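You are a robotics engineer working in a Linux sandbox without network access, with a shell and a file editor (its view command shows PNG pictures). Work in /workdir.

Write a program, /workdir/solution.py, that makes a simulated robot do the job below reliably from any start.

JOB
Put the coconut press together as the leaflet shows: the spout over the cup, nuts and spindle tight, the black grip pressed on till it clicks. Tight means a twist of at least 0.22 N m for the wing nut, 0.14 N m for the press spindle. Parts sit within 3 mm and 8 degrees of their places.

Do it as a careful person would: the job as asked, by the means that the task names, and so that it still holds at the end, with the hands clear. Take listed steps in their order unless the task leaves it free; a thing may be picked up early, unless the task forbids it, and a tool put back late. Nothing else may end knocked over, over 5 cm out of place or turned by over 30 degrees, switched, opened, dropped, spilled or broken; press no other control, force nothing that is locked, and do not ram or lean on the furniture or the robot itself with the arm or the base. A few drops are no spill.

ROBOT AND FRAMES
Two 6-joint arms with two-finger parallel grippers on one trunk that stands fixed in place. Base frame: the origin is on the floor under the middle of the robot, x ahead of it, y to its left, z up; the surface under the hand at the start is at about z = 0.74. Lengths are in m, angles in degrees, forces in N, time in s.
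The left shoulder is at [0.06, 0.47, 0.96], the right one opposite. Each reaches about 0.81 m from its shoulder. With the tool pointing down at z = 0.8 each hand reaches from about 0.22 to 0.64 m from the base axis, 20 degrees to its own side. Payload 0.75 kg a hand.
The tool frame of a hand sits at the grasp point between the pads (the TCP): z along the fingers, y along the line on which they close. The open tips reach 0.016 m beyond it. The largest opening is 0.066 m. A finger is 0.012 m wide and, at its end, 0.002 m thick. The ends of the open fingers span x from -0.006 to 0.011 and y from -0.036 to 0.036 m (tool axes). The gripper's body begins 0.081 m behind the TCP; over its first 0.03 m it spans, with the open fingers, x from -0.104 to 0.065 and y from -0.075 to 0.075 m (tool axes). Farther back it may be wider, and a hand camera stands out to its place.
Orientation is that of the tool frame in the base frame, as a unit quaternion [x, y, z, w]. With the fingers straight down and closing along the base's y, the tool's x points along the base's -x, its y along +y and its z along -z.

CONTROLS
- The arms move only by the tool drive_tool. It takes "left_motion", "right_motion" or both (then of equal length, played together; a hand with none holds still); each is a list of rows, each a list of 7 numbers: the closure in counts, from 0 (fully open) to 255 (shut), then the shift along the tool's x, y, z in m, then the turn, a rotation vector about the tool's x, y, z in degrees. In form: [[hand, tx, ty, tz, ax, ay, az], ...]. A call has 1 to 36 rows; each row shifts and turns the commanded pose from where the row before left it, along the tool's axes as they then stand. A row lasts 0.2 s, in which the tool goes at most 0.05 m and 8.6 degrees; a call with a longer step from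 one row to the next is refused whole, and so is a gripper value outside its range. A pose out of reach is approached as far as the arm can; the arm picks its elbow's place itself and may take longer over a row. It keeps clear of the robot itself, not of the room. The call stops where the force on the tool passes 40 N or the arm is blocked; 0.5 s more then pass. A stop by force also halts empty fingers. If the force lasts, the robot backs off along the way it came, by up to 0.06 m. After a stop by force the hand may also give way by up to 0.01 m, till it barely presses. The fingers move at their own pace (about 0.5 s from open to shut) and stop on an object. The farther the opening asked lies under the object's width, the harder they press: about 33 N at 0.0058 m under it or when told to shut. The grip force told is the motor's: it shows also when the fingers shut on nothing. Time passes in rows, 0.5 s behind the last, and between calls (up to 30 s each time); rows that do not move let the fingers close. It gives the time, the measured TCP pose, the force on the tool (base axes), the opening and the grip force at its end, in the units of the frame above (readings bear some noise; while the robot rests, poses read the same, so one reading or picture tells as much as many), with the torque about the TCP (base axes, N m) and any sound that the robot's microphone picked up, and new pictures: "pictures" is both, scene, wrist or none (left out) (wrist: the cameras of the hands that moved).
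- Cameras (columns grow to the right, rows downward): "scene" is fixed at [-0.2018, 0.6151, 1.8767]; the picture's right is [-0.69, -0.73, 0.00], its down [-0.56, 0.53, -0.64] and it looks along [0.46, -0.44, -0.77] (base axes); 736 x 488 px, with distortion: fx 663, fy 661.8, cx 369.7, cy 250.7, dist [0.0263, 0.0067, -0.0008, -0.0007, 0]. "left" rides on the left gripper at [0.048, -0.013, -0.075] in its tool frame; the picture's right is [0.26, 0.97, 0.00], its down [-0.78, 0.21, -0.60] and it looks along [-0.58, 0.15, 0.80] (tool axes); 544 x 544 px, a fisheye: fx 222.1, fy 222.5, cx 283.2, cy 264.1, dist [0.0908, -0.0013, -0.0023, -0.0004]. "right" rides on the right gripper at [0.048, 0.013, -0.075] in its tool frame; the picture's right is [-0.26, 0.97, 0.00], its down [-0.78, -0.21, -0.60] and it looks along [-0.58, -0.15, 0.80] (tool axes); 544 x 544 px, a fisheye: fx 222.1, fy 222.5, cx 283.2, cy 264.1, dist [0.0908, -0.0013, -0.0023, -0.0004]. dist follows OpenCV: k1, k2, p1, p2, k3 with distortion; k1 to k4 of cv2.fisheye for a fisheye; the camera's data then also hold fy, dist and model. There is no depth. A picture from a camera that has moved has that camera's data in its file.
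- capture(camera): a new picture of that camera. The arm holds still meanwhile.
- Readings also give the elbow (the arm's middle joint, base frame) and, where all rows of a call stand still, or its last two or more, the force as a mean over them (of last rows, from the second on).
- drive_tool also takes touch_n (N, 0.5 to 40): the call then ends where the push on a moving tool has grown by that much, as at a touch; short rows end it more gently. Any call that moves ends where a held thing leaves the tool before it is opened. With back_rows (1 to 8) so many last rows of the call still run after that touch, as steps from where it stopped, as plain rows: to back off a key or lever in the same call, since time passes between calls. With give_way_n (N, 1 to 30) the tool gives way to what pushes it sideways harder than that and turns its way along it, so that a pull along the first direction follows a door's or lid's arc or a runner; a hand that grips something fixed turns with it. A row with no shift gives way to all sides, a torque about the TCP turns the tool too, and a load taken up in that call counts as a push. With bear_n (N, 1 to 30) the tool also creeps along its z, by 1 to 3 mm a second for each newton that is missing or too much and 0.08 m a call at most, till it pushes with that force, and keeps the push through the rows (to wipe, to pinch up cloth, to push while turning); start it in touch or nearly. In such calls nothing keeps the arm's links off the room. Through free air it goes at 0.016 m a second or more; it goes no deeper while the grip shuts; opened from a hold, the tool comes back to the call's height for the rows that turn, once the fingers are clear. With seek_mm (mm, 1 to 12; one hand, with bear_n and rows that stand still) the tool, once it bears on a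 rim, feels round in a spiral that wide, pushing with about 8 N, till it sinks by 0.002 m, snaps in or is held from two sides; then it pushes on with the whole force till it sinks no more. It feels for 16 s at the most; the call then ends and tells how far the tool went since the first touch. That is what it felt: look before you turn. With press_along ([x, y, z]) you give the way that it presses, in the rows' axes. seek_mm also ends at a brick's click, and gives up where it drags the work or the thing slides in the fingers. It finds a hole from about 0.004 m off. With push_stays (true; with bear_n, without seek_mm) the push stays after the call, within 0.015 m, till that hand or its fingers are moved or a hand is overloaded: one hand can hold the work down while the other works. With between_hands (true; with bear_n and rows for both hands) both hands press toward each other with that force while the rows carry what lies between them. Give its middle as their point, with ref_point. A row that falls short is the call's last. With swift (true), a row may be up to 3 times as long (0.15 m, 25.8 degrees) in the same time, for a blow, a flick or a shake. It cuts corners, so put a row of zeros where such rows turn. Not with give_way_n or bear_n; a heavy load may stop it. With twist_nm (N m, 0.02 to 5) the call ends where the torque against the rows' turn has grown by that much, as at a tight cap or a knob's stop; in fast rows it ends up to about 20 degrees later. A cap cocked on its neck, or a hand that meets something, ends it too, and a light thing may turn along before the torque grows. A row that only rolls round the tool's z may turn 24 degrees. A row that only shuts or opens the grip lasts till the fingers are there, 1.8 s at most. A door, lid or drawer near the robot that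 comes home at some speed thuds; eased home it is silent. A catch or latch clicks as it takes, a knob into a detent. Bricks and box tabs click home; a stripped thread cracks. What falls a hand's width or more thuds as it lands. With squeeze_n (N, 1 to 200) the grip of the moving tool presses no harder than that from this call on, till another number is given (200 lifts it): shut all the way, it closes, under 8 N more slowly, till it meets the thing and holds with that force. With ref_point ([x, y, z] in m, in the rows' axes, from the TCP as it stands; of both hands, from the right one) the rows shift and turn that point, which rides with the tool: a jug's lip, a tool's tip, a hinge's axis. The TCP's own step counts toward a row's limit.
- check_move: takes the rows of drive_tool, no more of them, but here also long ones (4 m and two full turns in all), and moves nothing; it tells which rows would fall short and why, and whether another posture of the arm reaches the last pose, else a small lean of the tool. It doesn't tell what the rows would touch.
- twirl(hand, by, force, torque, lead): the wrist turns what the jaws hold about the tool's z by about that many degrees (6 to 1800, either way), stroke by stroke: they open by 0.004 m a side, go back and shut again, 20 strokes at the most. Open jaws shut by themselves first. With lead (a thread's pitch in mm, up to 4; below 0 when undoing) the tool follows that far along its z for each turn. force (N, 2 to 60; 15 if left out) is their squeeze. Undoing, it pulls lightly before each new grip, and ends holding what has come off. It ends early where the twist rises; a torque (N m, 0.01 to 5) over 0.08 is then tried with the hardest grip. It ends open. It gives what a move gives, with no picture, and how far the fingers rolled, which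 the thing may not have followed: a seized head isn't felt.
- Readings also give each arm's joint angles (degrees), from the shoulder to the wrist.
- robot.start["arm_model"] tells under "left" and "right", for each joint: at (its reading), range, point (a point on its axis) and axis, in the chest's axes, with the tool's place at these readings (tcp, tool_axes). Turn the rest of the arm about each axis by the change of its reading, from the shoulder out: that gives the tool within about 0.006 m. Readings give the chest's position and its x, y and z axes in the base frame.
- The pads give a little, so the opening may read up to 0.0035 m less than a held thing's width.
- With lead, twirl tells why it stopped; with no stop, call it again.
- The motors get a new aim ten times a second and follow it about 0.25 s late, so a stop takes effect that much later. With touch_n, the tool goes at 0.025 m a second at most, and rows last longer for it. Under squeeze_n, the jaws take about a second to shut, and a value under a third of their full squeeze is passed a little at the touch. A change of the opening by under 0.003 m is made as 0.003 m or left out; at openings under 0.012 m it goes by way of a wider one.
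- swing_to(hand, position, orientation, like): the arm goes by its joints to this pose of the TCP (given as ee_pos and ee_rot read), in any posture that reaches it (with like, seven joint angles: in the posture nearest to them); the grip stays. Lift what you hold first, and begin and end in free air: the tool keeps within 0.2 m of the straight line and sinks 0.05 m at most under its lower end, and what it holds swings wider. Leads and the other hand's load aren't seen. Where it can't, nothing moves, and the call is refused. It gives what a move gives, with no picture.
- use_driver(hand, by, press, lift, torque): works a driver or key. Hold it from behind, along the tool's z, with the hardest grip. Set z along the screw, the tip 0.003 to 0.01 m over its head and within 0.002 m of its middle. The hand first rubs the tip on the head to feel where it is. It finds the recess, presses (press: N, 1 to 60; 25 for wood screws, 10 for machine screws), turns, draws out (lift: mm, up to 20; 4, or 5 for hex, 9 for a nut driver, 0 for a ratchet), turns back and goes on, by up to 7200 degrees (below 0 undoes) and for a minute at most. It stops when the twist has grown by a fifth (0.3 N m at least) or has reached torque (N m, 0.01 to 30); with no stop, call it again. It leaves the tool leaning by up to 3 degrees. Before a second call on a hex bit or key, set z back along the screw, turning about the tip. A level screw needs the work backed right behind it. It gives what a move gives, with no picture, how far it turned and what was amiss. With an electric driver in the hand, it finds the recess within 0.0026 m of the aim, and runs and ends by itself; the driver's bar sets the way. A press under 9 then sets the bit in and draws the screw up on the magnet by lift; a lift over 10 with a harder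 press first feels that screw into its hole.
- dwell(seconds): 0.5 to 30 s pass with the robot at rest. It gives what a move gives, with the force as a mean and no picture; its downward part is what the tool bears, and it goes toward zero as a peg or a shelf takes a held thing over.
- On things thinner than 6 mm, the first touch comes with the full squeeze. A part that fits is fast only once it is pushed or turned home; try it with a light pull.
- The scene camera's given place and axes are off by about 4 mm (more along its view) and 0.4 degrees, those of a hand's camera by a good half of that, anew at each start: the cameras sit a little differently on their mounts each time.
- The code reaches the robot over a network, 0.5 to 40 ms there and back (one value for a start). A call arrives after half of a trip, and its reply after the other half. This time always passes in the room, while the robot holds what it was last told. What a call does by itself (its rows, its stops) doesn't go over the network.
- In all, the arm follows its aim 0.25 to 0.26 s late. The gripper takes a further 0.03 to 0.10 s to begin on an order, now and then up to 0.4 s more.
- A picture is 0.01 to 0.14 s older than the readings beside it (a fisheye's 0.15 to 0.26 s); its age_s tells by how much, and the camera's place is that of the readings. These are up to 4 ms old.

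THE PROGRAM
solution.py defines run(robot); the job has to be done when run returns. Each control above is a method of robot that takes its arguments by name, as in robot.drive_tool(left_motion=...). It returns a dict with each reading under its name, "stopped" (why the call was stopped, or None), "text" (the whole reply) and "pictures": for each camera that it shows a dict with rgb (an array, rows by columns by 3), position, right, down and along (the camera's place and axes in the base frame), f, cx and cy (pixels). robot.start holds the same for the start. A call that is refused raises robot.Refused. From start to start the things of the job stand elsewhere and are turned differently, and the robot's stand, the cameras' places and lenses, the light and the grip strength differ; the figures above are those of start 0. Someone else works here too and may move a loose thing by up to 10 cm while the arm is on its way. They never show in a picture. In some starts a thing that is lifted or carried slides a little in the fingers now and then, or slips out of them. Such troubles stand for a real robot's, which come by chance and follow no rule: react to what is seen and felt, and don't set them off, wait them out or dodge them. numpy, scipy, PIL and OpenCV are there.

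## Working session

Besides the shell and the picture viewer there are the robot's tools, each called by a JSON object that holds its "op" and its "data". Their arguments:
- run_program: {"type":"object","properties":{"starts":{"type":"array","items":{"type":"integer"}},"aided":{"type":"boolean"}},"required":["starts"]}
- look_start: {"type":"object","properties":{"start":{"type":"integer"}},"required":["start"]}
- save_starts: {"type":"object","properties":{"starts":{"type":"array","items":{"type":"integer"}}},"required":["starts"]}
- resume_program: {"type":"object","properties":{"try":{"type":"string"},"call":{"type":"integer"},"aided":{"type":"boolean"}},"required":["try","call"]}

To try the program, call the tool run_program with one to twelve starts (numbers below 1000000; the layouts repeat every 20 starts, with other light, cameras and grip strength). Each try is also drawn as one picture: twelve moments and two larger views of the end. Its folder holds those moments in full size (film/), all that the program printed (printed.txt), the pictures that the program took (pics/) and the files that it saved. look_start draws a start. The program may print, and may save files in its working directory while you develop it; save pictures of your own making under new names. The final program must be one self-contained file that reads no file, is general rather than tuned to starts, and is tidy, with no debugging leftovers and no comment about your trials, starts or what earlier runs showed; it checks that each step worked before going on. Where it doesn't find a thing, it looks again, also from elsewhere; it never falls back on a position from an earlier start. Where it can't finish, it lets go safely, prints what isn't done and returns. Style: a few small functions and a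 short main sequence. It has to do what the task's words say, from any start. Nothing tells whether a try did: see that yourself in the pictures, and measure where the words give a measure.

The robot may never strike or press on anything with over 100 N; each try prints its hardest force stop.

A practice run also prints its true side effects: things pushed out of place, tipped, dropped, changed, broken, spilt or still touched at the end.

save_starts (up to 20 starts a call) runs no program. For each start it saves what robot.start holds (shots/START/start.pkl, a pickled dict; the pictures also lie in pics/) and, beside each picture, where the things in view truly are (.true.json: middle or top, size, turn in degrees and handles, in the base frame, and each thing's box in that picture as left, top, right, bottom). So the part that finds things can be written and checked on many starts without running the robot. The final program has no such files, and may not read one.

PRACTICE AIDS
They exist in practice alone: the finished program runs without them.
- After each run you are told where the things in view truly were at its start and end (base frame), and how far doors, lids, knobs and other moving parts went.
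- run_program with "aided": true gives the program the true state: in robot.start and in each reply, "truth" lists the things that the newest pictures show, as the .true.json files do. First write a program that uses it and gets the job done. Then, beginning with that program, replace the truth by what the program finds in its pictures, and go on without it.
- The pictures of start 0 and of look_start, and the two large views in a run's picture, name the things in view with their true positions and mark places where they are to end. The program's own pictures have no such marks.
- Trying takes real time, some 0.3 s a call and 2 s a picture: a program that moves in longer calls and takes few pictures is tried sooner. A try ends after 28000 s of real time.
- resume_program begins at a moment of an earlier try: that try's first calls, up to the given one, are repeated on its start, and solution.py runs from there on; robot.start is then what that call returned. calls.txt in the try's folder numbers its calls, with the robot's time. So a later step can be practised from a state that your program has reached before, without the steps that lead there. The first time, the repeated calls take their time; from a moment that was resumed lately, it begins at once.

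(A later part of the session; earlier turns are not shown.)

```bash
cd /workdir && for r in runs/040_*; do echo "== $r"; grep -n "JUMP\|RETRY\|Starting over\|thud\|crack\|stopped\| False " $r/debug.txt | grep -v "tight False\|twist\|torque\|spot\|touch" | cut -c1-200 | head -24; done
```

```text
== runs/040_start72
260:     #306 sees basket False 0.37/1.00 moved [0. 0. 0.] own [0. 0. 0. 0. 0. 0.] | err [0.  2.8 0.2] tilt 0.1 true 0
264:     #308 sees basket False 0.00/0.00 moved [0. 0. 0.] own [0. 0. 0. 0. 0. 0.] | err [0.  3.2 0. ] tilt 0.0 true 0
473:   JUMP washer 0.45 -> 0.55 [ 0.36 -0.14 -2.24 -7.07 -2.07  0.11]
477:   RETRY insert
843:     #938 sees spindle False 0.00/0.00 moved [0. 0. 0.] own [0. 0. 0. 0. 0. 0.] | err [-1.5  3.4 -0.4] tilt 0.0 true 0
847:     #940 sees spindle False 0.17/0.36 moved [0. 0. 0.] own [0. 0. 0. 0. 0. 0.] | err [-1.9  3.2 -0.6] tilt 0.0 true 0
850:     #942 sees spindle False 0.19/0.37 moved [0. 0. 0.] own [0. 0. 0. 0. 0. 0.] | err [-1.8  2.9 -0.5] tilt 0.0 true 0
860:     #952 sees spindle False 0.00/0.15 moved [0. 0. 0.] own [0. 0. 0. 0. 0. 0.] | err [-1.5  3.  -0.6] tilt 0.1 true 0
866:     #954 sees spindle False 0.00/0.14 moved [0. 0. 0.] own [0. 0. 0. 0. 0. 0.] | err [-1.9  3.  -0.5] tilt 0.0 true 0
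== runs/040_start74
26:   #37 drive_tool: stopped in row 4 (right hand): the arm was blocked; the commanded pose is now the measured one 
177:   #189 drive_tool: stopped in row 8 (left hand): the held thing left the tool; the commanded pose is now the measured one 
178:Starting over: the left hand was stopped: stopped in row 8 (left hand): the held thing left the tool; the commanded pose is now the measured one
759:     #861 sees spindle False 0.14/0.39 moved [0. 0. 0.] own [ 0.24 -0.71  0.18  0.    0.   -0.  ] | err [-1.6 -5.8 -0.3] tilt 0.2 true 0
762:     #863 sees spindle False 0.17/0.41 moved [0. 0. 0.] own [ 0.24 -0.7   0.18  0.    0.   -0.  ] | err [-1.4 -5.8 -0.2] tilt 0.2 true 0
771:     #869 sees spindle False 0.00/0.15 moved [0. 0. 0.] own [ 0.24 -0.7   0.18  0.    0.   -0.  ] | err [-1.5 -5.3 -0.2] tilt 0.2 true 0
776:     #870 sees spindle False 0.00/0.15 moved [0. 0. 0.] own [ 0.24 -0.7   0.18  0.    0.   -0.  ] | err [-1.6 -5.3 -0.2] tilt 0.2 true 0
== runs/040_start75
190:     #236 sees drip pan False 0.41/0.05 moved [0. 0. 0.] own [0. 0. 0. 0. 0. 0.] | err [ -9.2 -10.4   1. ] tilt 0.1 true 0
807:     #935 sees spindle False 0.17/0.49 moved [0. 0. 0.] own [ 0.04 -0.11  0.    0.    0.    0.  ] | err [-4.6  0.2  0.4] tilt 0.3 true 0
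810:     #937 sees spindle False 0.16/0.39 moved [0. 0. 0.] own [ 0.05 -0.13  0.01  0.    0.    0.  ] | err [-4.8  0.   0.3] tilt 0.3 true 0
817:     #947 sees spindle False 0.00/0.15 moved [0. 0. 0.] own [ 0.05 -0.12  0.01  0.    0.    0.  ] | err [-4.6  0.2  0.4] tilt 0.3 true 0
822:     #948 sees spindle False 0.00/0.15 moved [0. 0. 0.] own [ 0.05 -0.12  0.01  0.    0.    0.  ] | err [-4.6  0.1  0.5] tilt 0.3 true 0
== runs/040_start76
140:   JUMP drip pan 0.22 -> 0.47 [ 0.49  0.7  -7.09 -0.37 -1.3   0.32]
198:     #231 sees plunger False 0.04/0.98 moved [0. 0. 0.] own [-1.77  0.65  0.45  0.    0.   -0.  ] | err [-50.5 -38.2   0.5] tilt 0.0 true 0
199:Starting over: the plunger is no longer where it was
209:     #260 sees basket False 0.44/0.55 moved [0. 0. 0.] own [0. 0. 0. 0. 0. 0.] | err [ 1.6 -6.4 -1. ] tilt 0.1 true 0
371:   RETRY insert
394:   RETRY insert
474:   RETRY insert
849:     #1016 sees spindle False 0.35/0.58 moved [0. 0. 0.] own [ 0.25  0.24 -0.02 -0.    0.   -0.  ] | err [ 3.  -5.9 -0.7] tilt 0.1 true 0
852:     #1018 sees spindle False 0.18/0.33 moved [0. 0. 0.] own [ 0.24  0.24 -0.02 -0.    0.   -0.  ] | err [ 3.1 -6.  -0.8] tilt 0.1 true 0
861:     #1033 sees spindle False 0.00/0.15 moved [0. 0. 0.] own [ 0.25  0.23 -0.02 -0.    0.   -0.  ] | err [ 3.1 -6.2 -0.8] tilt 0.1 true 0
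866:     #1034 sees spindle False 0.01/0.15 moved [0. 0. 0.] own [ 0.26  0.22 -0.02 -0.    0.   -0.  ] | err [ 2.7 -6.  -0.8] tilt 0.1 true 0
== runs/040_start77
50:   #68 drive_tool: stopped in row 3 (right hand): the arm was blocked; the commanded pose is now the measured one 
140:   JUMP drip pan 0.16 -> 0.45 [ 1.19 -0.5  -7.13 -1.33 -2.22 -0.23]
168:     #205 sees drip pan False 0.00/0.00 moved [0. 0. 0.] own [0. 0. 0. 0. 0. 0.] | err [ -0.3 -10.6   0.1] tilt 0.1 true 0
382:   JUMP washer 0.61 -> 0.70 [-0.14 -0.73  0.78  3.3   1.01  0.12]
779:     #902 sees spindle False 0.00/0.00 moved [0. 0. 0.] own [0. 0. 0. 0. 0. 0.] | err [0.2 2.2 0.1] tilt 0.1 true 0
783:     #904 sees spindle False 0.23/0.43 moved [0. 0. 0.] own [0. 0. 0. 0. 0. 0.] | err [-0.4  1.8 -0.2] tilt 0.1 true 0
786:     #906 sees spindle False 0.22/0.31 moved [0. 0. 0.] own [0. 0. 0. 0. 0. 0.] | err [-0.2  2.  -0.3] tilt 0.1 true 0
796:     #912 sees spindle False 0.00/0.15 moved [0. 0. 0.] own [0. 0. 0. 0. 0. 0.] | err [-0.4  1.9 -0.3] tilt 0.1 true 0
801:     #913 sees spindle False 0.00/0.16 moved [0. 0. 0.] own [0. 0. 0. 0. 0. 0.] | err [-0.5  2.  -0.4] tilt 0.1 true 0
== runs/040_start79
12:   #21 drive_tool: stopped in row 5 (right hand): the arm was blocked; the commanded pose is now the measured one 
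106:   #141 drive_tool: stopped in row 4 (right hand): the arm was blocked; the commanded pose is now the measured one 
228:     #282 sees drip pan False 0.37/0.44 moved [0. 0. 0.] own [ 0.17 -0.04  0.03 -0.    0.   -0.  ] | err [  3.8 -12.3   0.3] tilt 0.1 true 0
231:     #284 sees drip pan False 0.41/0.45 moved [0. 0. 0.] own [ 0.17 -0.03  0.03 -0.    0.   -0.  ] | err [  3.7 -12.4   0.2] tilt 0.1 true 0
240:     #299 sees drip pan False 0.41/0.44 moved [0. 0. 0.] own [ 0.17 -0.04  0.03 -0.    0.   -0.  ] | err [  3.7 -12.4   0.1] tilt 0.1 true 0
254:     #310 sees drip pan False 0.44/0.41 moved [0. 0. 0.] own [ 0.17 -0.04  0.03 -0.    0.   -0.  ] | err [  3.7 -11.1   0.2] tilt 0.1 true 0
268:     #334 sees basket False 0.42/0.58 moved [0. 0. 0.] own [0. 0. 0. 0. 0. 0.] | err [ 4.  -1.1  0. ] tilt 0.2 true 0
272:     #336 sees basket False 0.00/0.00 moved [0. 0. 0.] own [0. 0. 0. 0. 0. 0.] | err [ 4.4 -0.5  0.2] tilt 0.2 true 0
417:   #485 drive_tool: stopped in row 5 (right hand): the force on the tool changed by as much as was asked; the commanded pose now lies on the row's line, as far along as the tool got 
428:   RETRY insert
443:   #504 drive_tool: stopped in row 6 (right hand): the force on the tool changed by as much as was asked; the commanded pose now lies on the row's line, as far along as the tool got 
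453:   RETRY insert
889:     #1048 sees spindle False 0.00/0.00 moved [0. 0. 0.] own [0. 0. 0. 0. 0. 0.] | err [ 2.7 -1.1 -0.8] tilt 0.3 true 0
893:     #1050 sees spindle False 0.10/0.36 moved [0. 0. 0.] own [0. 0. 0. 0. 0. 0.] | err [ 2.8 -1.2 -0.7] tilt 0.3 true 0
896:     #1052 sees spindle False 0.17/0.42 moved [0. 0. 0.] own [0. 0. 0. 0. 0. 0.] | err [ 2.8 -1.3 -0.8] tilt 0.2 true 0
905:     #1060 sees spindle False 0.01/0.16 moved [0. 0. 0.] own [0. 0. 0. 0. 0. 0.] | err [ 2.5 -1.  -0.6] tilt 0.2 true 0
911:     #1062 sees spindle False 0.00/0.15 moved [0. 0. 0.] own [0. 0. 0. 0. 0. 0.] | err [ 2.9 -1.2 -0.4] tilt 0.3 true 0
```

View /workdir/runs/040_start74/film.png

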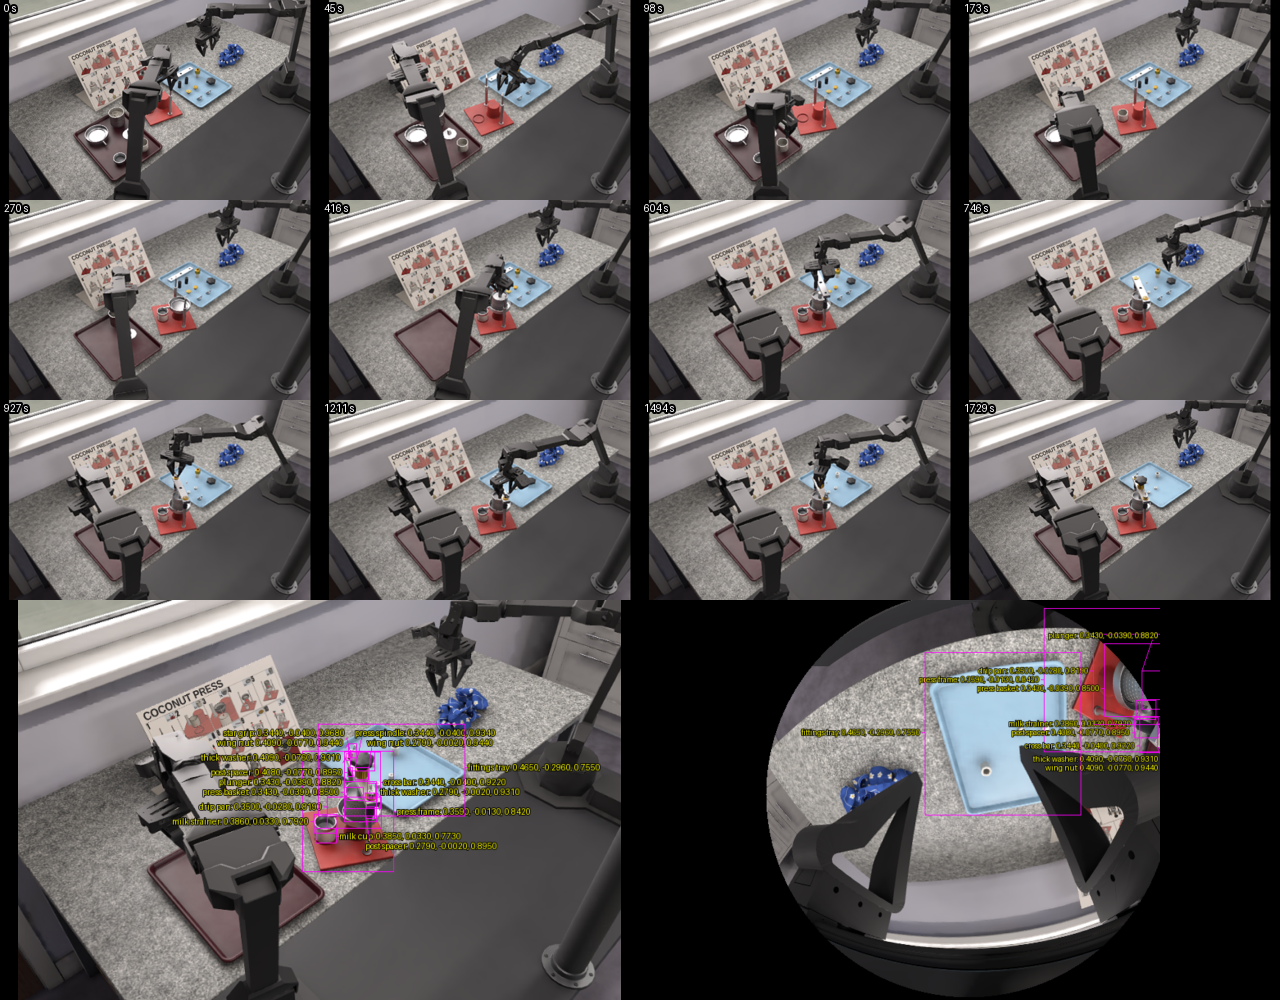

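```bash
cd /workdir && sed -n '350,410p' runs/040_start76/debug.txt | cut -c1-190; echo ......; sed -n '455,480p' runs/040_start76/debug.txt | cut -c1-190
```

```text
      sink [ 0.55  1.47 32.76] [ 1.5  1.2 -1.1]
      sink [-0.24 -0.21 30.7 ] [1.2 1.5 0.3]
      sink [-0.62 -1.16 28.93] [-2.4 -4.2 -3.8]
      sink [-0.17 -0.42 23.93] [ 1.8  2.5 -1.9]
      sink [ 0.65  0.48 23.69] [-3.  -4.9 -3.3]
      sink [-0.19 -0.94 20.52] [ 0.  -0.5 -1.4]
     #398 sees cross bar True 0.70/0.93 moved [-0.02  0.03 -0.12] own [ 0.11 -0.22  0.18  0.51  0.43  0.02] | err [ 2.3 -5.9 -0.7] tilt 0.8 true 1
     #398 sees frame True 0.79/0.18 moved [-0.   -0.06 -0.08] own [ 0.61 -5.42 -0.07 -0.11  0.06  1.6 ] | err [ 4.3 -6.5 -0.1] tilt 0.1 true 0
   down to 22.0: [-0.27 -0.81 20.4 ] tilt 0.8 ('TRUE', [0.331, -0.013, 0.943], -28.0, 1, [0.936, 0.951])
      sink [ 0.37  0.52 13.46] [1.9 3.  4.9]
      sink [ 0.49  0.64 13.29] [-3.  -6.1  4.3]
      sink [ 0.59  0.74 13.19] [ 0.2  0.8 12.5]
      sink [ 0.44  0.57 13.4 ] [2.7 3.  4. ]
      sink [ 0.54  0.57 13.2 ] [ 1.9  0.9 13. ]
      sink [ 0.44  0.57 13.3 ] [2.2 4.6 7. ]
      sink [ 0.44  0.57 13.2 ] [ 0.9  1.4 14.2]
      sink [ 0.34  0.47 13.3 ] [3.7 4.9 7.3]
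      sink [ 0.5   0.64 13.11] [ 0.8  2.  16.4]
     #408 sees cross bar True 0.70/0.91 moved [-0.11 -0.01  0.19] own [ 0.02 -0.29  0.37  0.22  0.74  0.05] | err [ 1.9 -5.4 -0.8] tilt 0.2 true 0
     #408 sees frame True 0.72/0.22 moved [-0.39  0.1  -0.16] own [ 1.   -5.3  -0.23 -0.16  0.09  1.53] | err [ 3.9 -6.4 -0.2] tilt 0.2 true 0
   down to 2.0: [ 0.99  0.53 13.56] tilt 0.2 ('TRUE', [0.332, -0.012, 0.936], -28.0, 0, [0.929, 0.943])
   RETRY insert
     #410 sees cross bar True 0.72/0.93 moved [ 0.04 -0.01 -0.12] own [ 0.06 -0.27  0.25  0.28  0.78  0.07] | err [ 2.6 -6.6  0.2] tilt 1.8 true 2
     #410 sees frame True 0.81/0.18 moved [ 0.4  -0.71 -0.07] own [ 0.3  -4.9  -0.3  -0.16  0.07  1.58] | err [ 4.3 -7.2 -0.3] tilt 0.2 true 0
     #412 sees cross bar True 0.72/0.93 moved [-0.01  0.04 -0.11] own [ 0.04 -0.23  0.15  0.39  0.86  0.08] | err [ 2.5 -6.2 -0.1] tilt 1.7 true 2
     #412 sees frame True 0.79/0.18 moved [-0.02  0.27  0.06] own [ 0.45 -5.12 -0.24 -0.16  0.06  1.48] | err [ 4.3 -6.9 -0.2] tilt 0.2 true 0
   hover [-0.46 -0.39 29.53] tilt 0.2
      sink [-0.46 -0.39 29.53] [-1.3 -1.6 -3.2]
      sink [ 0.42  0.42 27.26] [-1.3 -2.5 -1.9]
      sink [-0.54 -1.01 20.93] [-2.  -3.2 -2.3]
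     #425 sees cross bar True 0.72/0.93 moved [-0.02 -0.01  0.03] own [ 0.02 -0.25  0.18  0.32  0.89  0.09] | err [ 1.8 -6.5 -0.4] tilt 1.2 true 1
     #425 sees frame True 0.80/0.18 moved [-0.31 -0.4  -0.01] own [ 0.51 -4.61 -0.26 -0.16  0.05  1.5 ] | err [ 4.  -7.3 -0.3] tilt 0.2 true 0
   down to 22.0: [-0.28 -0.6  20.98] tilt 1.2 ('TRUE', [0.331, -0.013, 0.943], -28.0, 1, [0.936, 0.951])
      sink [ 0.74  1.   13.74] [2.9 4.6 5.6]
      sink [ 0.82  0.99 13.58] [-4.1 -5.1  4.3]
      sink [ 0.82  0.99 13.58] [-0.2 -0.2  8.3]
      sink [ 0.72  0.89 13.68] [3.  5.6 4.7]
      sink [ 0.72  0.82 13.57] [ 0.4  1.9 11.5]
      sink [ 0.17  0.45 13.67] [2.5 5.6 7.3]
      sink [ 0.32  0.38 13.58] [-0.3  2.  15.4]
      sink [ 0.12  0.09 13.68] [3.6 5.8 8.8]
     #434 sees cross bar True 0.68/0.93 moved [-0.03 -0.    0.24] own [ 0.   -0.27  0.42  0.26  1.16  0.12] | err [ 2.1 -5.8 -0.4] tilt 0.4 true 0
     #434 sees frame True 0.72/0.23 moved [-0.07  0.81  0.1 ] own [ 0.98 -5.27 -0.15 -0.16  0.11  1.51] | err [ 3.9 -6.5 -0.2] tilt 0.2 true 0
   down to 2.0: [ 0.2  -0.83 13.81] tilt 0.4 ('TRUE', [0.331, -0.013, 0.936], -28.0, 0, [0.929, 0.943])
   RETRY insert
     #436 sees cross bar True 0.73/0.93 moved [ 0.11 -0.03 -0.07] own [ 0.12 -0.24  0.34  0.36  1.11  0.1 ] | err [ 1.6 -6.8 -0.2] tilt 1.0 true 1
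     #436 sees frame True 0.81/0.18 moved [-0.4  -0.28  0.01] own [ 1.18 -4.83 -0.15 -0.16  0.1   1.47] | err [ 3.5 -6.8 -0.1] tilt 0.2 true 0
     #438 sees cross bar True 0.72/0.93 moved [-0.01  0.02 -0.05] own [ 0.1  -0.22  0.29  0.42  1.13  0.09] | err [ 1.7 -6.6 -0.5] tilt 0.9 true 1
     #438 sees frame True 0.81/0.18 moved [ 0.42 -0.07  0.  ] own [ 0.78 -4.98 -0.14 -0.16  0.09  1.44] | err [ 3.9 -6.8 -0.1] tilt 0.2 true 0
   hover [ 0.23  0.04 33.26] tilt 0.2
      sink [ 0.23  0.04 33.26] [ 2.8  5.4 -0.6]
      sink [-0.03 -0.11 28.15] [ 1.4  3.4 -0.5]
      sink [-0.23 -0.22 27.25] [ 0.5  0.  -0.7]
      sink [-0.4  -0.69 27.4 ] [-2.9 -3.6 -1.9]
      sink [-0.93 -0.76 25.26] [ 2.8  4.3 -0.5]
      sink [-0.34 -0.   21.77] [-3.5 -5.2 -3.2]
     #449 sees cross bar True 0.72/0.93 moved [ 0.    0.02 -0.01] own [ 0.09 -0.21  0.28  0.54  1.13  0.1 ] | err [ 2.6 -6.3 -0.5] tilt 0.4 true 1
     #449 sees frame True 0.79/0.18 moved [ 0.27 -0.12 -0.12] own [ 0.49 -5.02 -0.26 -0.16  0.07  1.51] | err [ 4.2 -7.  -0.3] tilt 0.2 true 0
   down to 22.0: [-0.69  0.28 21.89] tilt 0.4 ('TRUE', [0.33, -0.012, 0.944], -28.0, 1, [0.937, 0.952])
      sink [-0.17  1.2   6.47] [ 2.8  4.7 -1.5]
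      sink [-0.88  0.25  1.84] [ 1.   0.3 -0.4]
......
     #508 sees washer True 0.60/1.00 moved [-0.3   0.22  0.96] own [-0.37  0.04  0.95  0.32  0.44 -0.08] | err [-3.1 -8.4  1.1] tilt 0.3 true 1
     #511 sees washer True 0.57/1.00 moved [ 0.41 -0.14 -0.2 ] own [-0.3  -0.39  0.75  2.78  1.44 -0.04] | err [ 1.3 -4.9  0.2] tilt 2.0 true 1
     #511 sees frame True 0.73/0.54 moved [ 0.31 -0.26 -0.01] own [ 0.76 -5.45 -0.25 -0.12  0.14  1.47] | err [ 4.2 -6.4 -0.2] tilt 0.2 true 0
CHECKPOINT washer brought 512 t=879
     #513 sees washer True 0.52/1.00 moved [-0.01 -0.26  0.5 ] own [-0.52 -0.52  1.25  2.63  1.38 -0.14] | err [ 3.4 -5.4  0.8] tilt 0.3 true 2
     #513 sees frame True 0.75/0.27 moved [-0.26 -0.04 -0.05] own [ 0.96 -5.28 -0.3  -0.12  0.12  1.5 ] | err [ 3.9 -6.5 -0.3] tilt 0.2 true 0
     #515 sees washer True 0.55/1.00 moved [-0.29  0.23 -0.55] own [-0.47 -0.14  0.71  3.74  1.59 -0.08] | err [ 2.8 -5.3  1. ] tilt 1.0 true 3
     #515 sees frame True 0.73/0.27 moved [-0.15 -0.12  0.05] own [ 1.03 -5.1  -0.25 -0.11  0.12  1.53] | err [ 3.8 -6.6 -0.2] tilt 0.2 true 0
   hover [ 0.28 -0.35 19.43] tilt 0.1
      sink [ 0.28 -0.35 19.43] [2.4 4.3 0.5]
      sink [ 0.38 -0.03 19.32] [-2.1 -4.  -1.9]
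      sink [ 0.52  0.93 19.33] [-0.8 -2.5 -0.4]
      sink [ 0.37 -0.26 17.73] [1.8 0.3 1.3]
      sink [ 0.26 -0.51 15.35] [-1.4 -2.5 -1.2]
      sink [ 0.14 -0.49 11.68] [-1.  -3.2 -1.3]
      sink [ 0.13 -0.2   8.08] [2.4 5.1 0.5]
     #531 sees washer True 0.66/0.90 moved [-0.21 -0.04  0.13] own [-0.6   0.01  0.85 -1.24  1.03 -0.35] | err [ 3.  -5.2  0.7] tilt 5.2 true 4
     #531 sees frame True 0.74/0.29 moved [-0.05  0.11  0.2 ] own [ 1.12 -5.17 -0.04 -0.12  0.16  1.48] | err [ 3.7 -6.5 -0. ] tilt 0.2 true 0
   down to 8.0: [ 0.13 -0.6   8.06] tilt 5.1 ('TRUE', [0.264, 0.023, 0.939], 1.0, 4, [0.936, 0.942])
   RETRY insert
     #533 sees washer True 0.60/1.00 moved [-0.04  0.1   0.01] own [-0.53  0.1   0.87 -1.15  0.6  -0.09] | err [ 3.2 -5.9  1.5] tilt 5.1 true 4
     #533 sees frame True 0.75/0.28 moved [ 0.29  0.   -0.03] own [ 0.87 -5.32 -0.08 -0.12  0.16  1.53] | err [ 4.  -6.5 -0.1] tilt 0.2 true 0
     #535 sees washer True 0.59/1.00 moved [ 0.1  -0.02 -0.03] own [-0.5   0.    0.85 -1.83  0.36 -0.02] | err [ 2.2 -6.1 -0. ] tilt 0.9 true 1
     #535 sees frame True 0.72/0.25 moved [-0.58 -0.39 -0.08] own [ 1.17 -4.68 -0.15 -0.1   0.15  1.55] | err [ 3.4 -6.9 -0.2] tilt 0.2 true 0
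   hover [ 0.26  0.42 17.82] tilt 0.2
      sink [ 0.26  0.42 17.82] [0.8 3.7 0.3]
```

```bash
cd /workdir && sed -n '398,470p' runs/040_start79/debug.txt | cut -c1-190; echo ......; sed -n '4,18p;100,110p' runs/040_start79/debug.txt | cut -c1-250
```

```text
     #446 sees cross bar True 0.77/1.00 moved [-0.19  0.38  0.01] own [ 0.07 -0.88 -0.07 -0.   -0.01  0.01] | err [ 4.1 -1.3 -0.1] tilt 0.0 true 0
#460 shut: frame [341.37 -58.95] 176.0 | tcp [ 580.59 -366.53  761.71] gap 29.4 F [-0.4 -0.5  0.9] T [0.21 0.09 0.05] aim-q [ 0.06 -0.27  0.25 -1.02  0.18  0.41] miss [ 0.39  0.73 -0.62] [ 0
     #462 sees cross bar True 0.62/0.92 moved [ 0.29  0.4  -0.11] own [-0.41  0.28 -0.1  -0.77  0.03  0.21] | err [ 3.5 -1.9  0. ] tilt 1.7 true 1
     #465 sees cross bar True 0.59/0.92 moved [ 0.04 -0.18  0.13] own [-0.46  0.46  0.03 -0.17  0.44  0.08] | err [ 4.1 -0.7  2.9] tilt 2.3 true 2
     #465 sees frame True 0.73/0.52 moved [ 0.1   0.14 -0.18] own [ 3.76 -0.47  0.12 -0.05  0.17  1.33] | err [3.5 0.2 0.1] tilt 0.2 true 0
CHECKPOINT cross bar brought 466 t=784
     #467 sees cross bar True 0.64/0.92 moved [ 0.22 -0.03 -0.04] own [-0.68  0.48 -0.01 -0.12  0.31  0.06] | err [ 3.7 -0.5  0.5] tilt 0.9 true 1
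     #467 sees frame True 0.74/0.19 moved [-0.48  0.24 -0.17] own [ 4.26 -0.66 -0.05 -0.03  0.17  1.39] | err [ 3.   0.4 -0. ] tilt 0.2 true 0
     #469 sees cross bar True 0.64/0.92 moved [-0.25 -0.03 -0.1 ] own [-0.43  0.52 -0.12  0.1   0.48  0.07] | err [ 3.4 -0.5  1. ] tilt 0.5 true 1
     #469 sees frame True 0.73/0.18 moved [-0.73 -0.15 -0.15] own [ 4.97 -0.44 -0.2  -0.01  0.18  1.3 ] | err [ 2.3  0.3 -0.2] tilt 0.2 true 0
   hover [-0.16  0.68 32.35] tilt 0.1
      sink [-0.16  0.68 32.35] [-1.1 -0.9 -1.7]
      sink [-0.04  0.17 29.87] [ 0.9 -0.6 -0.9]
      sink [ 0.56 -0.14 28.57] [ 1.2 -0.1 -1.2]
      sink [ 0.39  0.11 27.57] [ 2.1  2.1 -1.4]
      sink [ 0.44 -0.45 21.58] [-1.6 -2.1 -1.5]
     #484 sees cross bar True 0.59/0.92 moved [ 0.08 -0.04 -0.02] own [-0.51  0.55 -0.14  0.35  0.53  0.07] | err [ 3.1 -0.1  1.4] tilt 0.9 true 1
     #484 sees frame True 0.74/0.18 moved [-0.01  0.64  0.05] own [ 5.04 -1.08 -0.15 -0.01  0.21  1.33] | err [ 2.2  0.9 -0.2] tilt 0.2 true 0
   down to 22.0: [ 0.62 -1.16 21.49] tilt 0.9 ('TRUE', [0.335, -0.089, 0.943], 176.0, 1, [0.935, 0.951])
   #485 drive_tool: stopped in row 5 (right hand): the force on the tool changed by as much as was asked; the commanded pose now lies on the row's line, as far along as the tool got 
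      sink [ 0.42 -1.51 14.26] [ 1.1 -0.5 -1.2]
      sink [ 0.48 -1.52 14.25] [-2.1 -4.3  3.3]
      sink [ 0.55 -1.3  14.16] [-2.4 -4.8  8.4]
      sink [ 0.74 -0.43 14.33] [3.1 1.6 5.6]
      sink [ 0.78 -0.43 14.33] [2.9 1.9 3.2]
      sink [ 0.88 -0.43 14.23] [-0.2 -3.1 12.1]
      sink [ 0.88 -0.46 14.24] [ 0.  -3.  11.4]
     #492 sees cross bar True 0.51/0.92 moved [ 0.04 -0.    0.24] own [-0.55  0.55  0.1   0.46  0.91  0.03] | err [ 3.4 -0.4  0.3] tilt 0.6 true 0
     #492 sees frame True 0.66/0.22 moved [ 0.77 -1.09  0.04] own [ 4.18 -0.07 -0.11 -0.06  0.18  1.36] | err [ 3.  -0.2 -0.1] tilt 0.2 true 0
   down to 2.0: [ 0.01  0.8  14.48] tilt 0.7 ('TRUE', [0.335, -0.088, 0.936], 176.0, 0, [0.929, 0.943])
   RETRY insert
     #494 sees cross bar True 0.63/0.92 moved [-0.12 -0.04 -0.17] own [-0.44  0.59 -0.07  0.5   0.84 -0.02] | err [ 2.7 -0.3  1.1] tilt 1.2 true 1
     #494 sees frame True 0.71/0.18 moved [-0.39  0.71 -0.18] own [ 4.64 -0.74 -0.29 -0.05  0.19  1.37] | err [ 2.6  0.5 -0.3] tilt 0.2 true 0
     #496 sees cross bar True 0.61/0.92 moved [ 0.02 -0.02  0.08] own [-0.46  0.62  0.01  0.6   0.97 -0.02] | err [ 2.8 -0.3  1.2] tilt 0.3 true 1
     #496 sees frame True 0.70/0.17 moved [ 0.15 -0.04 -0.09] own [ 4.49 -0.71 -0.39 -0.05  0.2   1.33] | err [ 2.8  0.5 -0.4] tilt 0.2 true 0
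   hover [ 0.3   0.46 30.89] tilt 0.3
      sink [ 0.3   0.46 30.89] [ 2.   3.1 -2.8]
      sink [-0.03 -1.53 28.01] [1.9 1.7 0. ]
      sink [ 0.93  0.33 26.99] [ 1.3  0.7 -0.8]
      sink [ 0.06 -0.59 24.5 ] [-0.2 -1.3 -1.8]
      sink [ 0.22  0.54 23.59] [ 0.9  0.8 -2. ]
      sink [ 0.51  0.53 22.79] [ 1.  -0.6  0. ]
     #503 sees cross bar True 0.61/0.92 moved [ 0.12 -0.05 -0.18] own [-0.59  0.66 -0.16  0.78  1.03 -0.01] | err [ 3.6 -0.   1. ] tilt 0.3 true 1
     #503 sees frame True 0.77/0.17 moved [-0.19 -0.1  -0.01] own [ 4.66 -0.59 -0.4  -0.04  0.21  1.25] | err [ 2.6  0.4 -0.4] tilt 0.2 true 0
   down to 22.0: [ 0.9   0.55 22.42] tilt 0.3 ('TRUE', [0.335, -0.088, 0.944], 176.0, 1, [0.936, 0.952])
   #504 drive_tool: stopped in row 6 (right hand): the force on the tool changed by as much as was asked; the commanded pose now lies on the row's line, as far along as the tool got 
      sink [ 0.23 -0.61 14.68] [-0.5 -2.4 -2.8]
      sink [ 0.33 -0.65 14.58] [-1.4 -3.2  2.7]
      sink [ 0.36  0.02 14.41] [-2.9 -4.9  5.6]
      sink [ 0.4  -0.01 14.5 ] [2.6 1.5 5.6]
      sink [ 0.33 -0.07 14.49] [3.  1.2 5.6]
      sink [ 0.33 -0.07 14.49] [2.5 1.9 5.8]
     #510 sees cross bar True 0.56/0.92 moved [ 0.04 -0.04  0.2 ] own [-0.63  0.69  0.04  0.85  1.68 -0.06] | err [ 3.1 -0.7  0.3] tilt 0.6 true 0
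     #510 sees frame True 0.72/0.21 moved [ 0.16 -0.48  0.21] own [ 4.45 -0.12 -0.2  -0.06  0.16  1.3 ] | err [ 2.7 -0.1 -0.2] tilt 0.2 true 0
   down to 2.0: [ 0.04  0.46 14.44] tilt 0.7 ('TRUE', [0.335, -0.088, 0.936], 176.0, 0, [0.929, 0.943])
   RETRY insert
     #512 sees cross bar True 0.58/0.92 moved [-0.11  0.04  0.03] own [-0.52  0.66  0.06  0.82  1.66 -0.05] | err [ 3.6 -1.1  1.5] tilt 1.2 true 1
     #512 sees frame True 0.74/0.18 moved [ 0.12  0.48 -0.12] own [ 4.38 -0.61 -0.32 -0.06  0.17  1.35] | err [ 2.9  0.4 -0.3] tilt 0.2 true 0
     #514 sees cross bar True 0.61/0.92 moved [-0.02 -0.01 -0.07] own [-0.5   0.67 -0.01  0.83  1.66 -0.06] | err [ 3.2 -0.8  1.3] tilt 0.2 true 1
     #514 sees frame True 0.71/0.17 moved [ 0.02 -0.09 -0.09] own [ 4.35 -0.52 -0.41 -0.05  0.19  1.3 ] | err [ 2.9  0.3 -0.4] tilt 0.2 true 0
   hover [ 0.14 -0.26 32.29] tilt 0.2
      sink [ 0.14 -0.26 32.29] [ 1.5  0.1 -3.1]
      sink [ 0.66  0.53 32.18] [ 0.2  0.2 -1. ]
      sink [ 0.19 -0.15 29.9 ] [-1.2 -1.2 -2. ]
      sink [ 0.05 -0.21 28.4 ] [-0.4  0.5 -0.8]
      sink [-0.22 -0.72 24.92] [-1.  -2.5 -2.3]
      sink [ 0.33 -0.14 22.11] [ 2.9  3.5 -1.2]
     #523 sees cross bar True 0.64/0.92 moved [ 0.09 -0.03 -0.17] own [-0.6   0.69 -0.17  0.89  1.68 -0.05] | err [ 3.6 -1.   1.5] tilt 0.5 true 1
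     #523 sees frame True 0.75/0.17 moved [-0.34 -0.04 -0.06] own [ 4.68 -0.45 -0.47 -0.05  0.21  1.23] | err [ 2.5  0.3 -0.5] tilt 0.2 true 0
   down to 22.0: [ 0.85 -0.24 22.01] tilt 0.5 ('TRUE', [0.335, -0.088, 0.943], 176.0, 1, [0.935, 0.952])
      sink [0.9  0.08 7.47] [-0.1  0.6 -0.2]
      sink [ 0.89 -0.54  3.68] [ 0.4  0.1 -2.1]
      sink [ 0.66 -0.57  2.28] [ 0.1 -0.3 -0.2]
......
   hold lean 33 cost 3.8
     #13 sees frame True 0.71/0.55 moved [0.31 0.32 0.01] own [12.21 -1.67  0.    0.    0.    1.28] | err [ 2.4 -4.5  0. ] tilt 0.0 true 0
#15 holds: frame [500.38 -76.5 ] -28.1 | tcp [581.72 -83.75 874.11] gap 13.8 F [-4.6 -2.3  2.1] T [-0.01 -0.12 -0.05] aim-q [ 0.17 -0.31  1.27  0.51 -1.08 -0.29] miss [-0.53 -1.32  1.93] [ 0.1   0.03 -0.01]
#16   at 0/41: frame [500.38 -76.5 ] -28.1 | tcp [581.7  -83.91 874.13] gap 13.8 F [10.1  5.5  9.2] T [-0.01  0.    0.06] aim-q [ 0.53  0.22  1.72  0.27  0.42 -0.31] miss [-0.03 -0.16  0.02] [ 0.24 -0.29  0.18]
#17   at 7/41: frame [500.38 -76.5 ] -28.1 | tcp [573.51 -98.5  873.67] gap 13.8 F [16.4  7.8  4.1] T [ 0.09 -0.05  0.02] aim-q [ 1.43 -0.4   1.81 -0.04  0.72  0.15] miss [ 3.77 -7.59 -0.44] [ 0.72 -0.24  0.83]
#18   at 14/41: frame [500.38 -76.5 ] -28.1 | tcp [ 564.69 -110.43  872.99] gap 13.8 F [17.7  6.5  3.8] T [0.11 0.03 0.09] aim-q [ 2.79 -0.54  1.89  0.14  0.75  0.07] miss [  7.27 -12.96  -1.12] [1.04 0.1  1.44]
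#19   at 21/41: frame [500.38 -76.5 ] -28.1 | tcp [ 553.7  -121.15  872.92] gap 13.8 F [18.9  1.5  3.4] T [0.13 0.01 0.04] aim-q [ 4.59 -0.51  1.74  0.77  0.61 -0.36] miss [  8.91 -17.73  -1.19] [1.4  0.43 1.78]
#20   at 27/41: frame [500.38 -76.5 ] -28.1 | tcp [ 541.7  -127.77  872.88] gap 13.8 F [18.3 -2.4  2.3] T [ 0.    0.02 -0.06] aim-q [ 6.73 -0.53  1.67  0.72  0.22  0.18] miss [  7.95 -19.75  -1.23] [1.38 0.42 1.99]
   #21 drive_tool: stopped in row 5 (right hand): the arm was blocked; the commanded pose is now the measured one 
#22 relaxed: frame [455.18 -95.42] -46.2 | tcp [ 530.3  -128.29  872.28] gap 13.8 F [-2.5 -2.6  7.8] T [-0.13  0.15  0.06] aim-q [ 0.33 -0.24  0.84 -0.57 -0.32  0.97]
     #25 sees frame True 0.72/0.67 moved [1.19 0.64 0.07] own [ 0.36  1.31  0.07  0.   -0.    1.29] | err [ 0.4 -4.8  0.1] tilt 0.0 true 0
#25 after pull: frame [456.37 -94.77] -45.0 | tcp [ 527.9  -130.81  965.06] gap 45.8 F [-0.3  0.1 -2.5] T [ 0.09 -0.04 -0.03] aim-q [ 0.48 -1.2  -0.39 -0.41  0.51  0.52]
PULL [-75.+30.j   0.+80.j] [-227.9    78.56  640.86]
   hold lean 33 cost 3.4
     #28 sees frame True 0.75/0.37 moved [1.27 0.69 0.  ] own [ 0.74  2.7   0.07  0.   -0.01  1.16] | err [ 1.6 -4.1  0.1] tilt 0.0 true 0
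   hold lean 33 cost 1.9
     #134 sees frame True 0.71/0.60 moved [-0.33  0.19 -0.06] own [-2.01 -6.17 -0.07  0.   -0.01 -5.54] | err [ 7.1 -1.6 -0.1] tilt 0.0 true 0
#137 holds: frame [356.08 -60.59] 176.9 | tcp [431.4  -90.67 872.52] gap 13.4 F [1.4 1.5 4.4] T [-0.11 -0.01 -0.03] aim-q [0.27 0.44 0.59 0.17 0.22 0.13] miss [0.69 0.79 0.43] [-0.19 -0.17  0.96]
#138   at 0/16: frame [356.08 -60.59] 176.9 | tcp [431.29 -90.66 872.62] gap 13.4 F [ 8.6 -2.3 10.1] T [-0.01 -0.01  0.03] aim-q [3.67 0.62 1.29 0.49 1.07 0.33] miss [-0.11  0.01  0.1 ] [ 0.03 -0.07 -0.11]
#139   at 1/16: frame [356.08 -60.59] 176.9 | tcp [427.28 -93.65 872.57] gap 13.4 F [18.2  2.7  3.4] T [-0.07 -0.01  0.11] aim-q [ 5.22 -0.14  1.69  0.18  1.36  1.36] miss [-2.22 -3.6   0.05] [ 1.29 -0.34  0.9 ]
#140   at 3/16: frame [356.08 -60.59] 176.9 | tcp [423.61 -94.29 872.31] gap 13.8 F [19.6 -0.5  3.7] T [-0.08 -0.01  0.1 ] aim-q [6.52 0.   1.35 0.53 2.14 1.52] miss [-2.11 -5.49 -0.21] [ 1.42 -0.12  1.04]
   #141 drive_tool: stopped in row 4 (right hand): the arm was blocked; the commanded pose is now the measured one 
#142 relaxed: frame [345.16 -59.63] 174.6 | tcp [419.03 -92.7  872.29] gap 13.8 F [2.3 0.9 5.8] T [0.01 0.06 0.05] aim-q [ 0.41  0.46  0.43 -0.83  0.35  1.02]
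     #145 sees frame True 0.69/0.62 moved [-0.23 -0.92  0.06] own [0.14 0.93 0.06 0.   0.   0.71] | err [ 6.9 -1.5  0.1] tilt 0.0 true 0
#145 after pull: frame [344.93 -60.55] 175.3 | tcp [414.73 -95.95 961.55] gap 45.8 F [-0.3  0.  -2.7] T [ 0.06 -0.06 -0.03] aim-q [ 0.41 -0.72 -1.19 -0.61  0.84  0.82]
PULL None [-227.9    78.56  640.86]
```

```bash
cd /workdir && for r in runs/02[6-9]_* runs/034_* runs/040_*; do echo -n "$(basename $r): "; awk '/^PART/{p=$2$3} /RETRY/{c[p]++} /Starting over/{s[p]++} END{for(k in c) printf "%s:%d ",k,c[k]; for(k in s) printf "OVER-%s:%d ",k,s[k]; print ""}' $r/debug.txt; done; grep -n "def bar_shape" -A14 p/c_shapes.py; grep -n "def frame_shape" -A16 p/c_shapes.py
```

```text
026_start27: OVER-wingnut:1 
026_start28: OVER-wingnut:1 
026_start29: crossbar:1 
026_start30: OVER-washer:2 
026_start31: OVER-washer:1 
028_start32: 
028_start33: 
028_start34: OVER-plunger:1 
028_start35: OVER-drippan:1 
028_start36: crossbar:1 OVER-plunger:1 
028_start37: 
029_start38: 
029_start39: 
029_start60: wingnut:1 
029_start63: 
029_start64: OVER-cup:1 
029_start70: OVER-basket:1 
034_start71: 
034_start72: crossbar:1 OVER-washer:2 
034_start73: 
040_start72: washer:1 
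040_start74: OVER-plunger:1 
040_start75: 
040_start76: crossbar:2 washer:1 OVER-plunger:1 
040_start77: 
040_start79: crossbar:2 
90:def bar_shape():
91-    shape = Shape(0.003)
92-    corners = np.array([[-1, -1], [1, -1], [1, 1], [-1, 1], [-1, -1]]) * [0.094, 0.015]
93-    for a, b in zip(corners, corners[1:]):
94-        shape.line([*a, 0.014], [*b, 0.014], ANY)
95-    shape.step = 0.0015
96-    for x, radius in ((-0.075, 0.00465), (0, 0.0065), (0.075, 0.00465)):
97-        shape.circle(radius, 0.014, DARK, at=(x, 0))
98-    shape.step = 0.003
99-    return shape.box((-0.094, -0.015, 0), (0.094, 0.015, 0.014))
100-
101-
102-def washer_shape():
103-    shape = Shape(0.0015).circle(0.0127, 0.004, ANY).circle(0.00455, 0.004, ANY)
104-    shape.circle(0.0127, 0, ANY, facing=1).circle(0.00455, 0, ANY)
28:def frame_shape():
29-    shape = Shape(0.003)
30-    corners = np.array([[-1, -1], [1, -1], [1, 1], [-1, 1], [-1, -1]]) * [0.1, 0.09]
31-    for a, b in zip(corners, corners[1:]):
32-        shape.line([*a, 0.0092], [*b, 0.0092], RED, facing=-1).line([*a, 0.0063], [*b, 0.0063], RED, facing=1)
33-    shape.circle(0.0277, 0.0722, LIGHT, at=(0, 0.03)).lathe([(0, 0.0722), (0.0277, 0.0722), (0.0285, 0)], (0, 0.03))
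34-    shape.step = 0.0015
35-    for at in ((-0.075, 0.03), (0.075, 0.03)):
36-        shape.circle(0.01125, 0.0155, UNRED, at=at).circle(0.0071, 0.1348, LIGHT, at=at).circle(0.00306, 0.204, LIGHT, at=at)
37-        shape.wall(0.0069, 0.016, 0.0069, 0.134, ANY, 0.5, at).wall(0.0039, 0.135, 0.0039, 0.202, ANY, 0.5, at)
38-        shape.lathe(MM * np.array([(0, 204), (3.06, 204), (3.9, 202), (3.9, 134.8), (7.1, 134.8), (6.9, 0)]), at)
39-    shape.circle(0.0268, 0.0168, DARK, at=(0, -0.053), facing=-1).circle(0.028, 0.0168, LIGHT, at=(0, -0.053), facing=1)
40-    shape.step = 0.003
41-    return shape
42-
43-
44-def tray_shape(kind):
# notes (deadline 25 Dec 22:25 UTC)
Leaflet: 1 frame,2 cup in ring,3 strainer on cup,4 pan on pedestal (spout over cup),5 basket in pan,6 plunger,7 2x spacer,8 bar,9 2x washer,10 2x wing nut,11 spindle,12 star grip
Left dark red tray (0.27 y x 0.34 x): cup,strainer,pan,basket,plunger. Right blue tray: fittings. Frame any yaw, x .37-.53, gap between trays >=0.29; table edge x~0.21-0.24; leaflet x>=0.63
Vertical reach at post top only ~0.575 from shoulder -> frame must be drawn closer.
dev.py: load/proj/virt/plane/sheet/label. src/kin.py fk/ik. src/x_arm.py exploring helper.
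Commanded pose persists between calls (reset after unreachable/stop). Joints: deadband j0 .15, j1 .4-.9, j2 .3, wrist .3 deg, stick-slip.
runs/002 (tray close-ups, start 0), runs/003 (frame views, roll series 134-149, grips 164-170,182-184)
src/vis.py: View, Shape (edges+occluders), Fit (edge fit). src/models.py: finger_outline (mount calibration; tip x -1.1..8.8, z 16.4, inner face slopes 5.7deg), finger_bulk. dev.bundle() refines shape params. dev.pairs(run) maps pics->log entries; dev.mount_of.
Frame (own axes, x along .2): plate h 8, pedestal r28 top z71 at y=+30, posts x=+-75.7 y=30 (foot r11.6 z14, lower r7 to z134, upper r4 to 204), ring y=-54 r 26..28 z~14. Reading error smooth (joint offsets ~2deg wrist), repeatable .4mm.
```

```bash
cd /workdir && for r in runs/040_*; do echo "== $r"; grep -B14 "stroke tight True" $r/debug.txt | grep "j5 .*Tz\|tight True" | awk '/Tz/ && /lag/ && !/tight/{printf "%s/%s ", $2,$6} /tight True/{print ""}'; grep "heard" $r/debug.txt | cut -c1-120; done
```

```text
== runs/040_start72
-28.4/0.16 -26.4/0.16 -24.7/0.17 -22.9/0.20 -20.8/0.22 -18.9/0.25 -17.0/0.24 -15.2/0.25 -13.4/0.31 -11.4/0.37 -9.7/0.34 -8.0/0.42 -6.2/0.41 -4.5/0.46 
-29.2/0.11 -27.2/0.16 -25.3/0.16 -23.4/0.17 -21.6/0.21 -19.4/0.24 -18.0/0.24 -15.9/0.21 -14.1/0.30 -12.0/0.31 -10.2/0.32 -8.5/0.38 -6.7/0.39 -4.8/0.45 
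-2.8/0.18 -1.0/0.18 0.8/0.19 2.6/0.19 4.5/0.21 6.4/0.22 8.3/0.22 10.1/0.24 12.1/0.26 14.2/0.29 15.6/0.36 
   #966 drive_tool: None heard: snap
== runs/040_start74
-29.6/0.13 -27.6/0.14 -25.8/0.17 -24.3/0.18 -22.0/0.22 -20.2/0.24 -18.3/0.26 -16.8/0.30 -14.6/0.27 -12.9/0.35 -11.3/0.30 -9.2/0.37 -7.4/0.43 -5.7/0.48 
-42.9/-0.01 -40.9/0.02 -39.1/0.02 -37.7/0.19 -36.0/0.20 -34.2/0.20 -32.3/0.24 -30.4/0.27 -28.7/0.30 -26.8/0.28 -25.1/0.38 -23.2/0.40 -21.5/0.43 -19.7/0.42 
-7.7/0.13 -6.2/0.11 -4.4/0.14 -2.5/0.16 -0.2/0.18 1.5/0.20 3.4/0.22 5.0/0.32 7.2/0.24 
   #883 drive_tool: None heard: snap
== runs/040_start75
-36.5/0.10 -34.6/0.13 -32.5/0.15 -30.7/0.17 -29.1/0.21 -26.9/0.21 -25.0/0.23 -23.4/0.28 -21.3/0.30 -19.8/0.32 -18.2/0.36 -15.9/0.36 -14.1/0.42 -12.5/0.44 
-17.2/0.00 -15.2/0.06 -13.5/0.04 -12.0/0.12 -10.5/0.17 -8.5/0.19 -6.6/0.25 -4.5/0.27 -3.2/0.30 -1.4/0.31 0.4/0.36 2.6/0.39 4.1/0.42 5.8/0.45 
-50.9/0.13 -49.0/0.21 -47.0/0.23 -45.3/0.16 -43.4/0.21 -41.6/0.18 -39.8/0.23 -37.7/0.27 -36.0/0.27 -33.8/0.25 -32.1/0.27 -29.9/0.26 -28.0/0.34 
   #960 drive_tool: None heard: snap
== runs/040_start76
-43.4/0.11 -41.4/0.15 -39.7/0.16 -37.8/0.19 -36.1/0.21 -34.2/0.21 -32.4/0.26 -28.2/-0.02 -26.6/0.01 -24.6/0.05 -23.0/0.14 -22.6/0.33 -21.3/0.47 -19.6/0.49 
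-39.1/0.15 -37.0/0.18 -35.0/0.19 -33.3/0.18 -31.4/0.22 -29.5/0.23 -27.7/0.23 -25.7/0.25 -24.0/0.26 -22.3/0.31 -20.5/0.32 -18.9/0.41 -16.9/0.42 -15.1/0.46 
21.2/0.04 22.5/0.12 24.7/0.19 26.6/0.23 28.4/0.23 30.3/0.24 32.0/0.23 34.1/0.25 36.0/0.28 38.1/0.25 40.2/0.18 41.9/0.25 43.9/0.34 
   #1051 drive_tool: None heard: snap
== runs/040_start77
-40.6/0.10 -39.0/0.15 -37.3/0.17 -35.5/0.19 -33.1/0.20 -31.7/0.17 -29.5/0.26 -27.9/0.28 -26.0/0.23 -23.9/0.30 -22.3/0.29 -20.6/0.41 -18.6/0.42 -17.0/0.43 
-34.6/0.00 -33.2/0.07 -31.9/0.15 -30.1/0.18 -27.8/0.19 -26.4/0.24 -24.4/0.25 -22.6/0.27 -20.5/0.31 -18.8/0.33 -17.4/0.35 -15.4/0.38 -13.6/0.42 -11.7/0.47 
24.8/0.13 26.7/0.14 28.6/0.15 30.3/0.18 32.6/0.20 34.2/0.19 36.2/0.20 38.1/0.24 39.7/0.24 42.0/0.31 43.8/0.25 
   #930 drive_tool: None heard: snap
== runs/040_start79
-32.0/0.10 -29.6/0.08 -28.2/0.19 -26.4/0.16 -24.4/0.17 -22.3/0.19 -20.3/0.26 -18.6/0.22 -17.1/0.27 -15.1/0.34 -13.4/0.37 -11.3/0.35 -9.8/0.41 -8.0/0.44 
-23.2/0.15 -21.5/0.17 -20.0/0.18 -17.5/0.20 -16.1/0.25 -14.1/0.24 -12.4/0.30 -10.6/0.28 -8.9/0.33 -7.0/0.35 -5.1/0.39 -3.3/0.39 -1.7/0.41 0.1/0.49 
-10.2/0.10 -8.3/0.14 -6.2/0.12 -4.5/0.19 -2.6/0.20 -0.9/0.19 1.1/0.22 3.2/0.24 4.9/0.27 6.9/0.24 8.9/0.24 10.9/0.25 11.2/0.49 
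   #1077 drive_tool: None heard: snap
```

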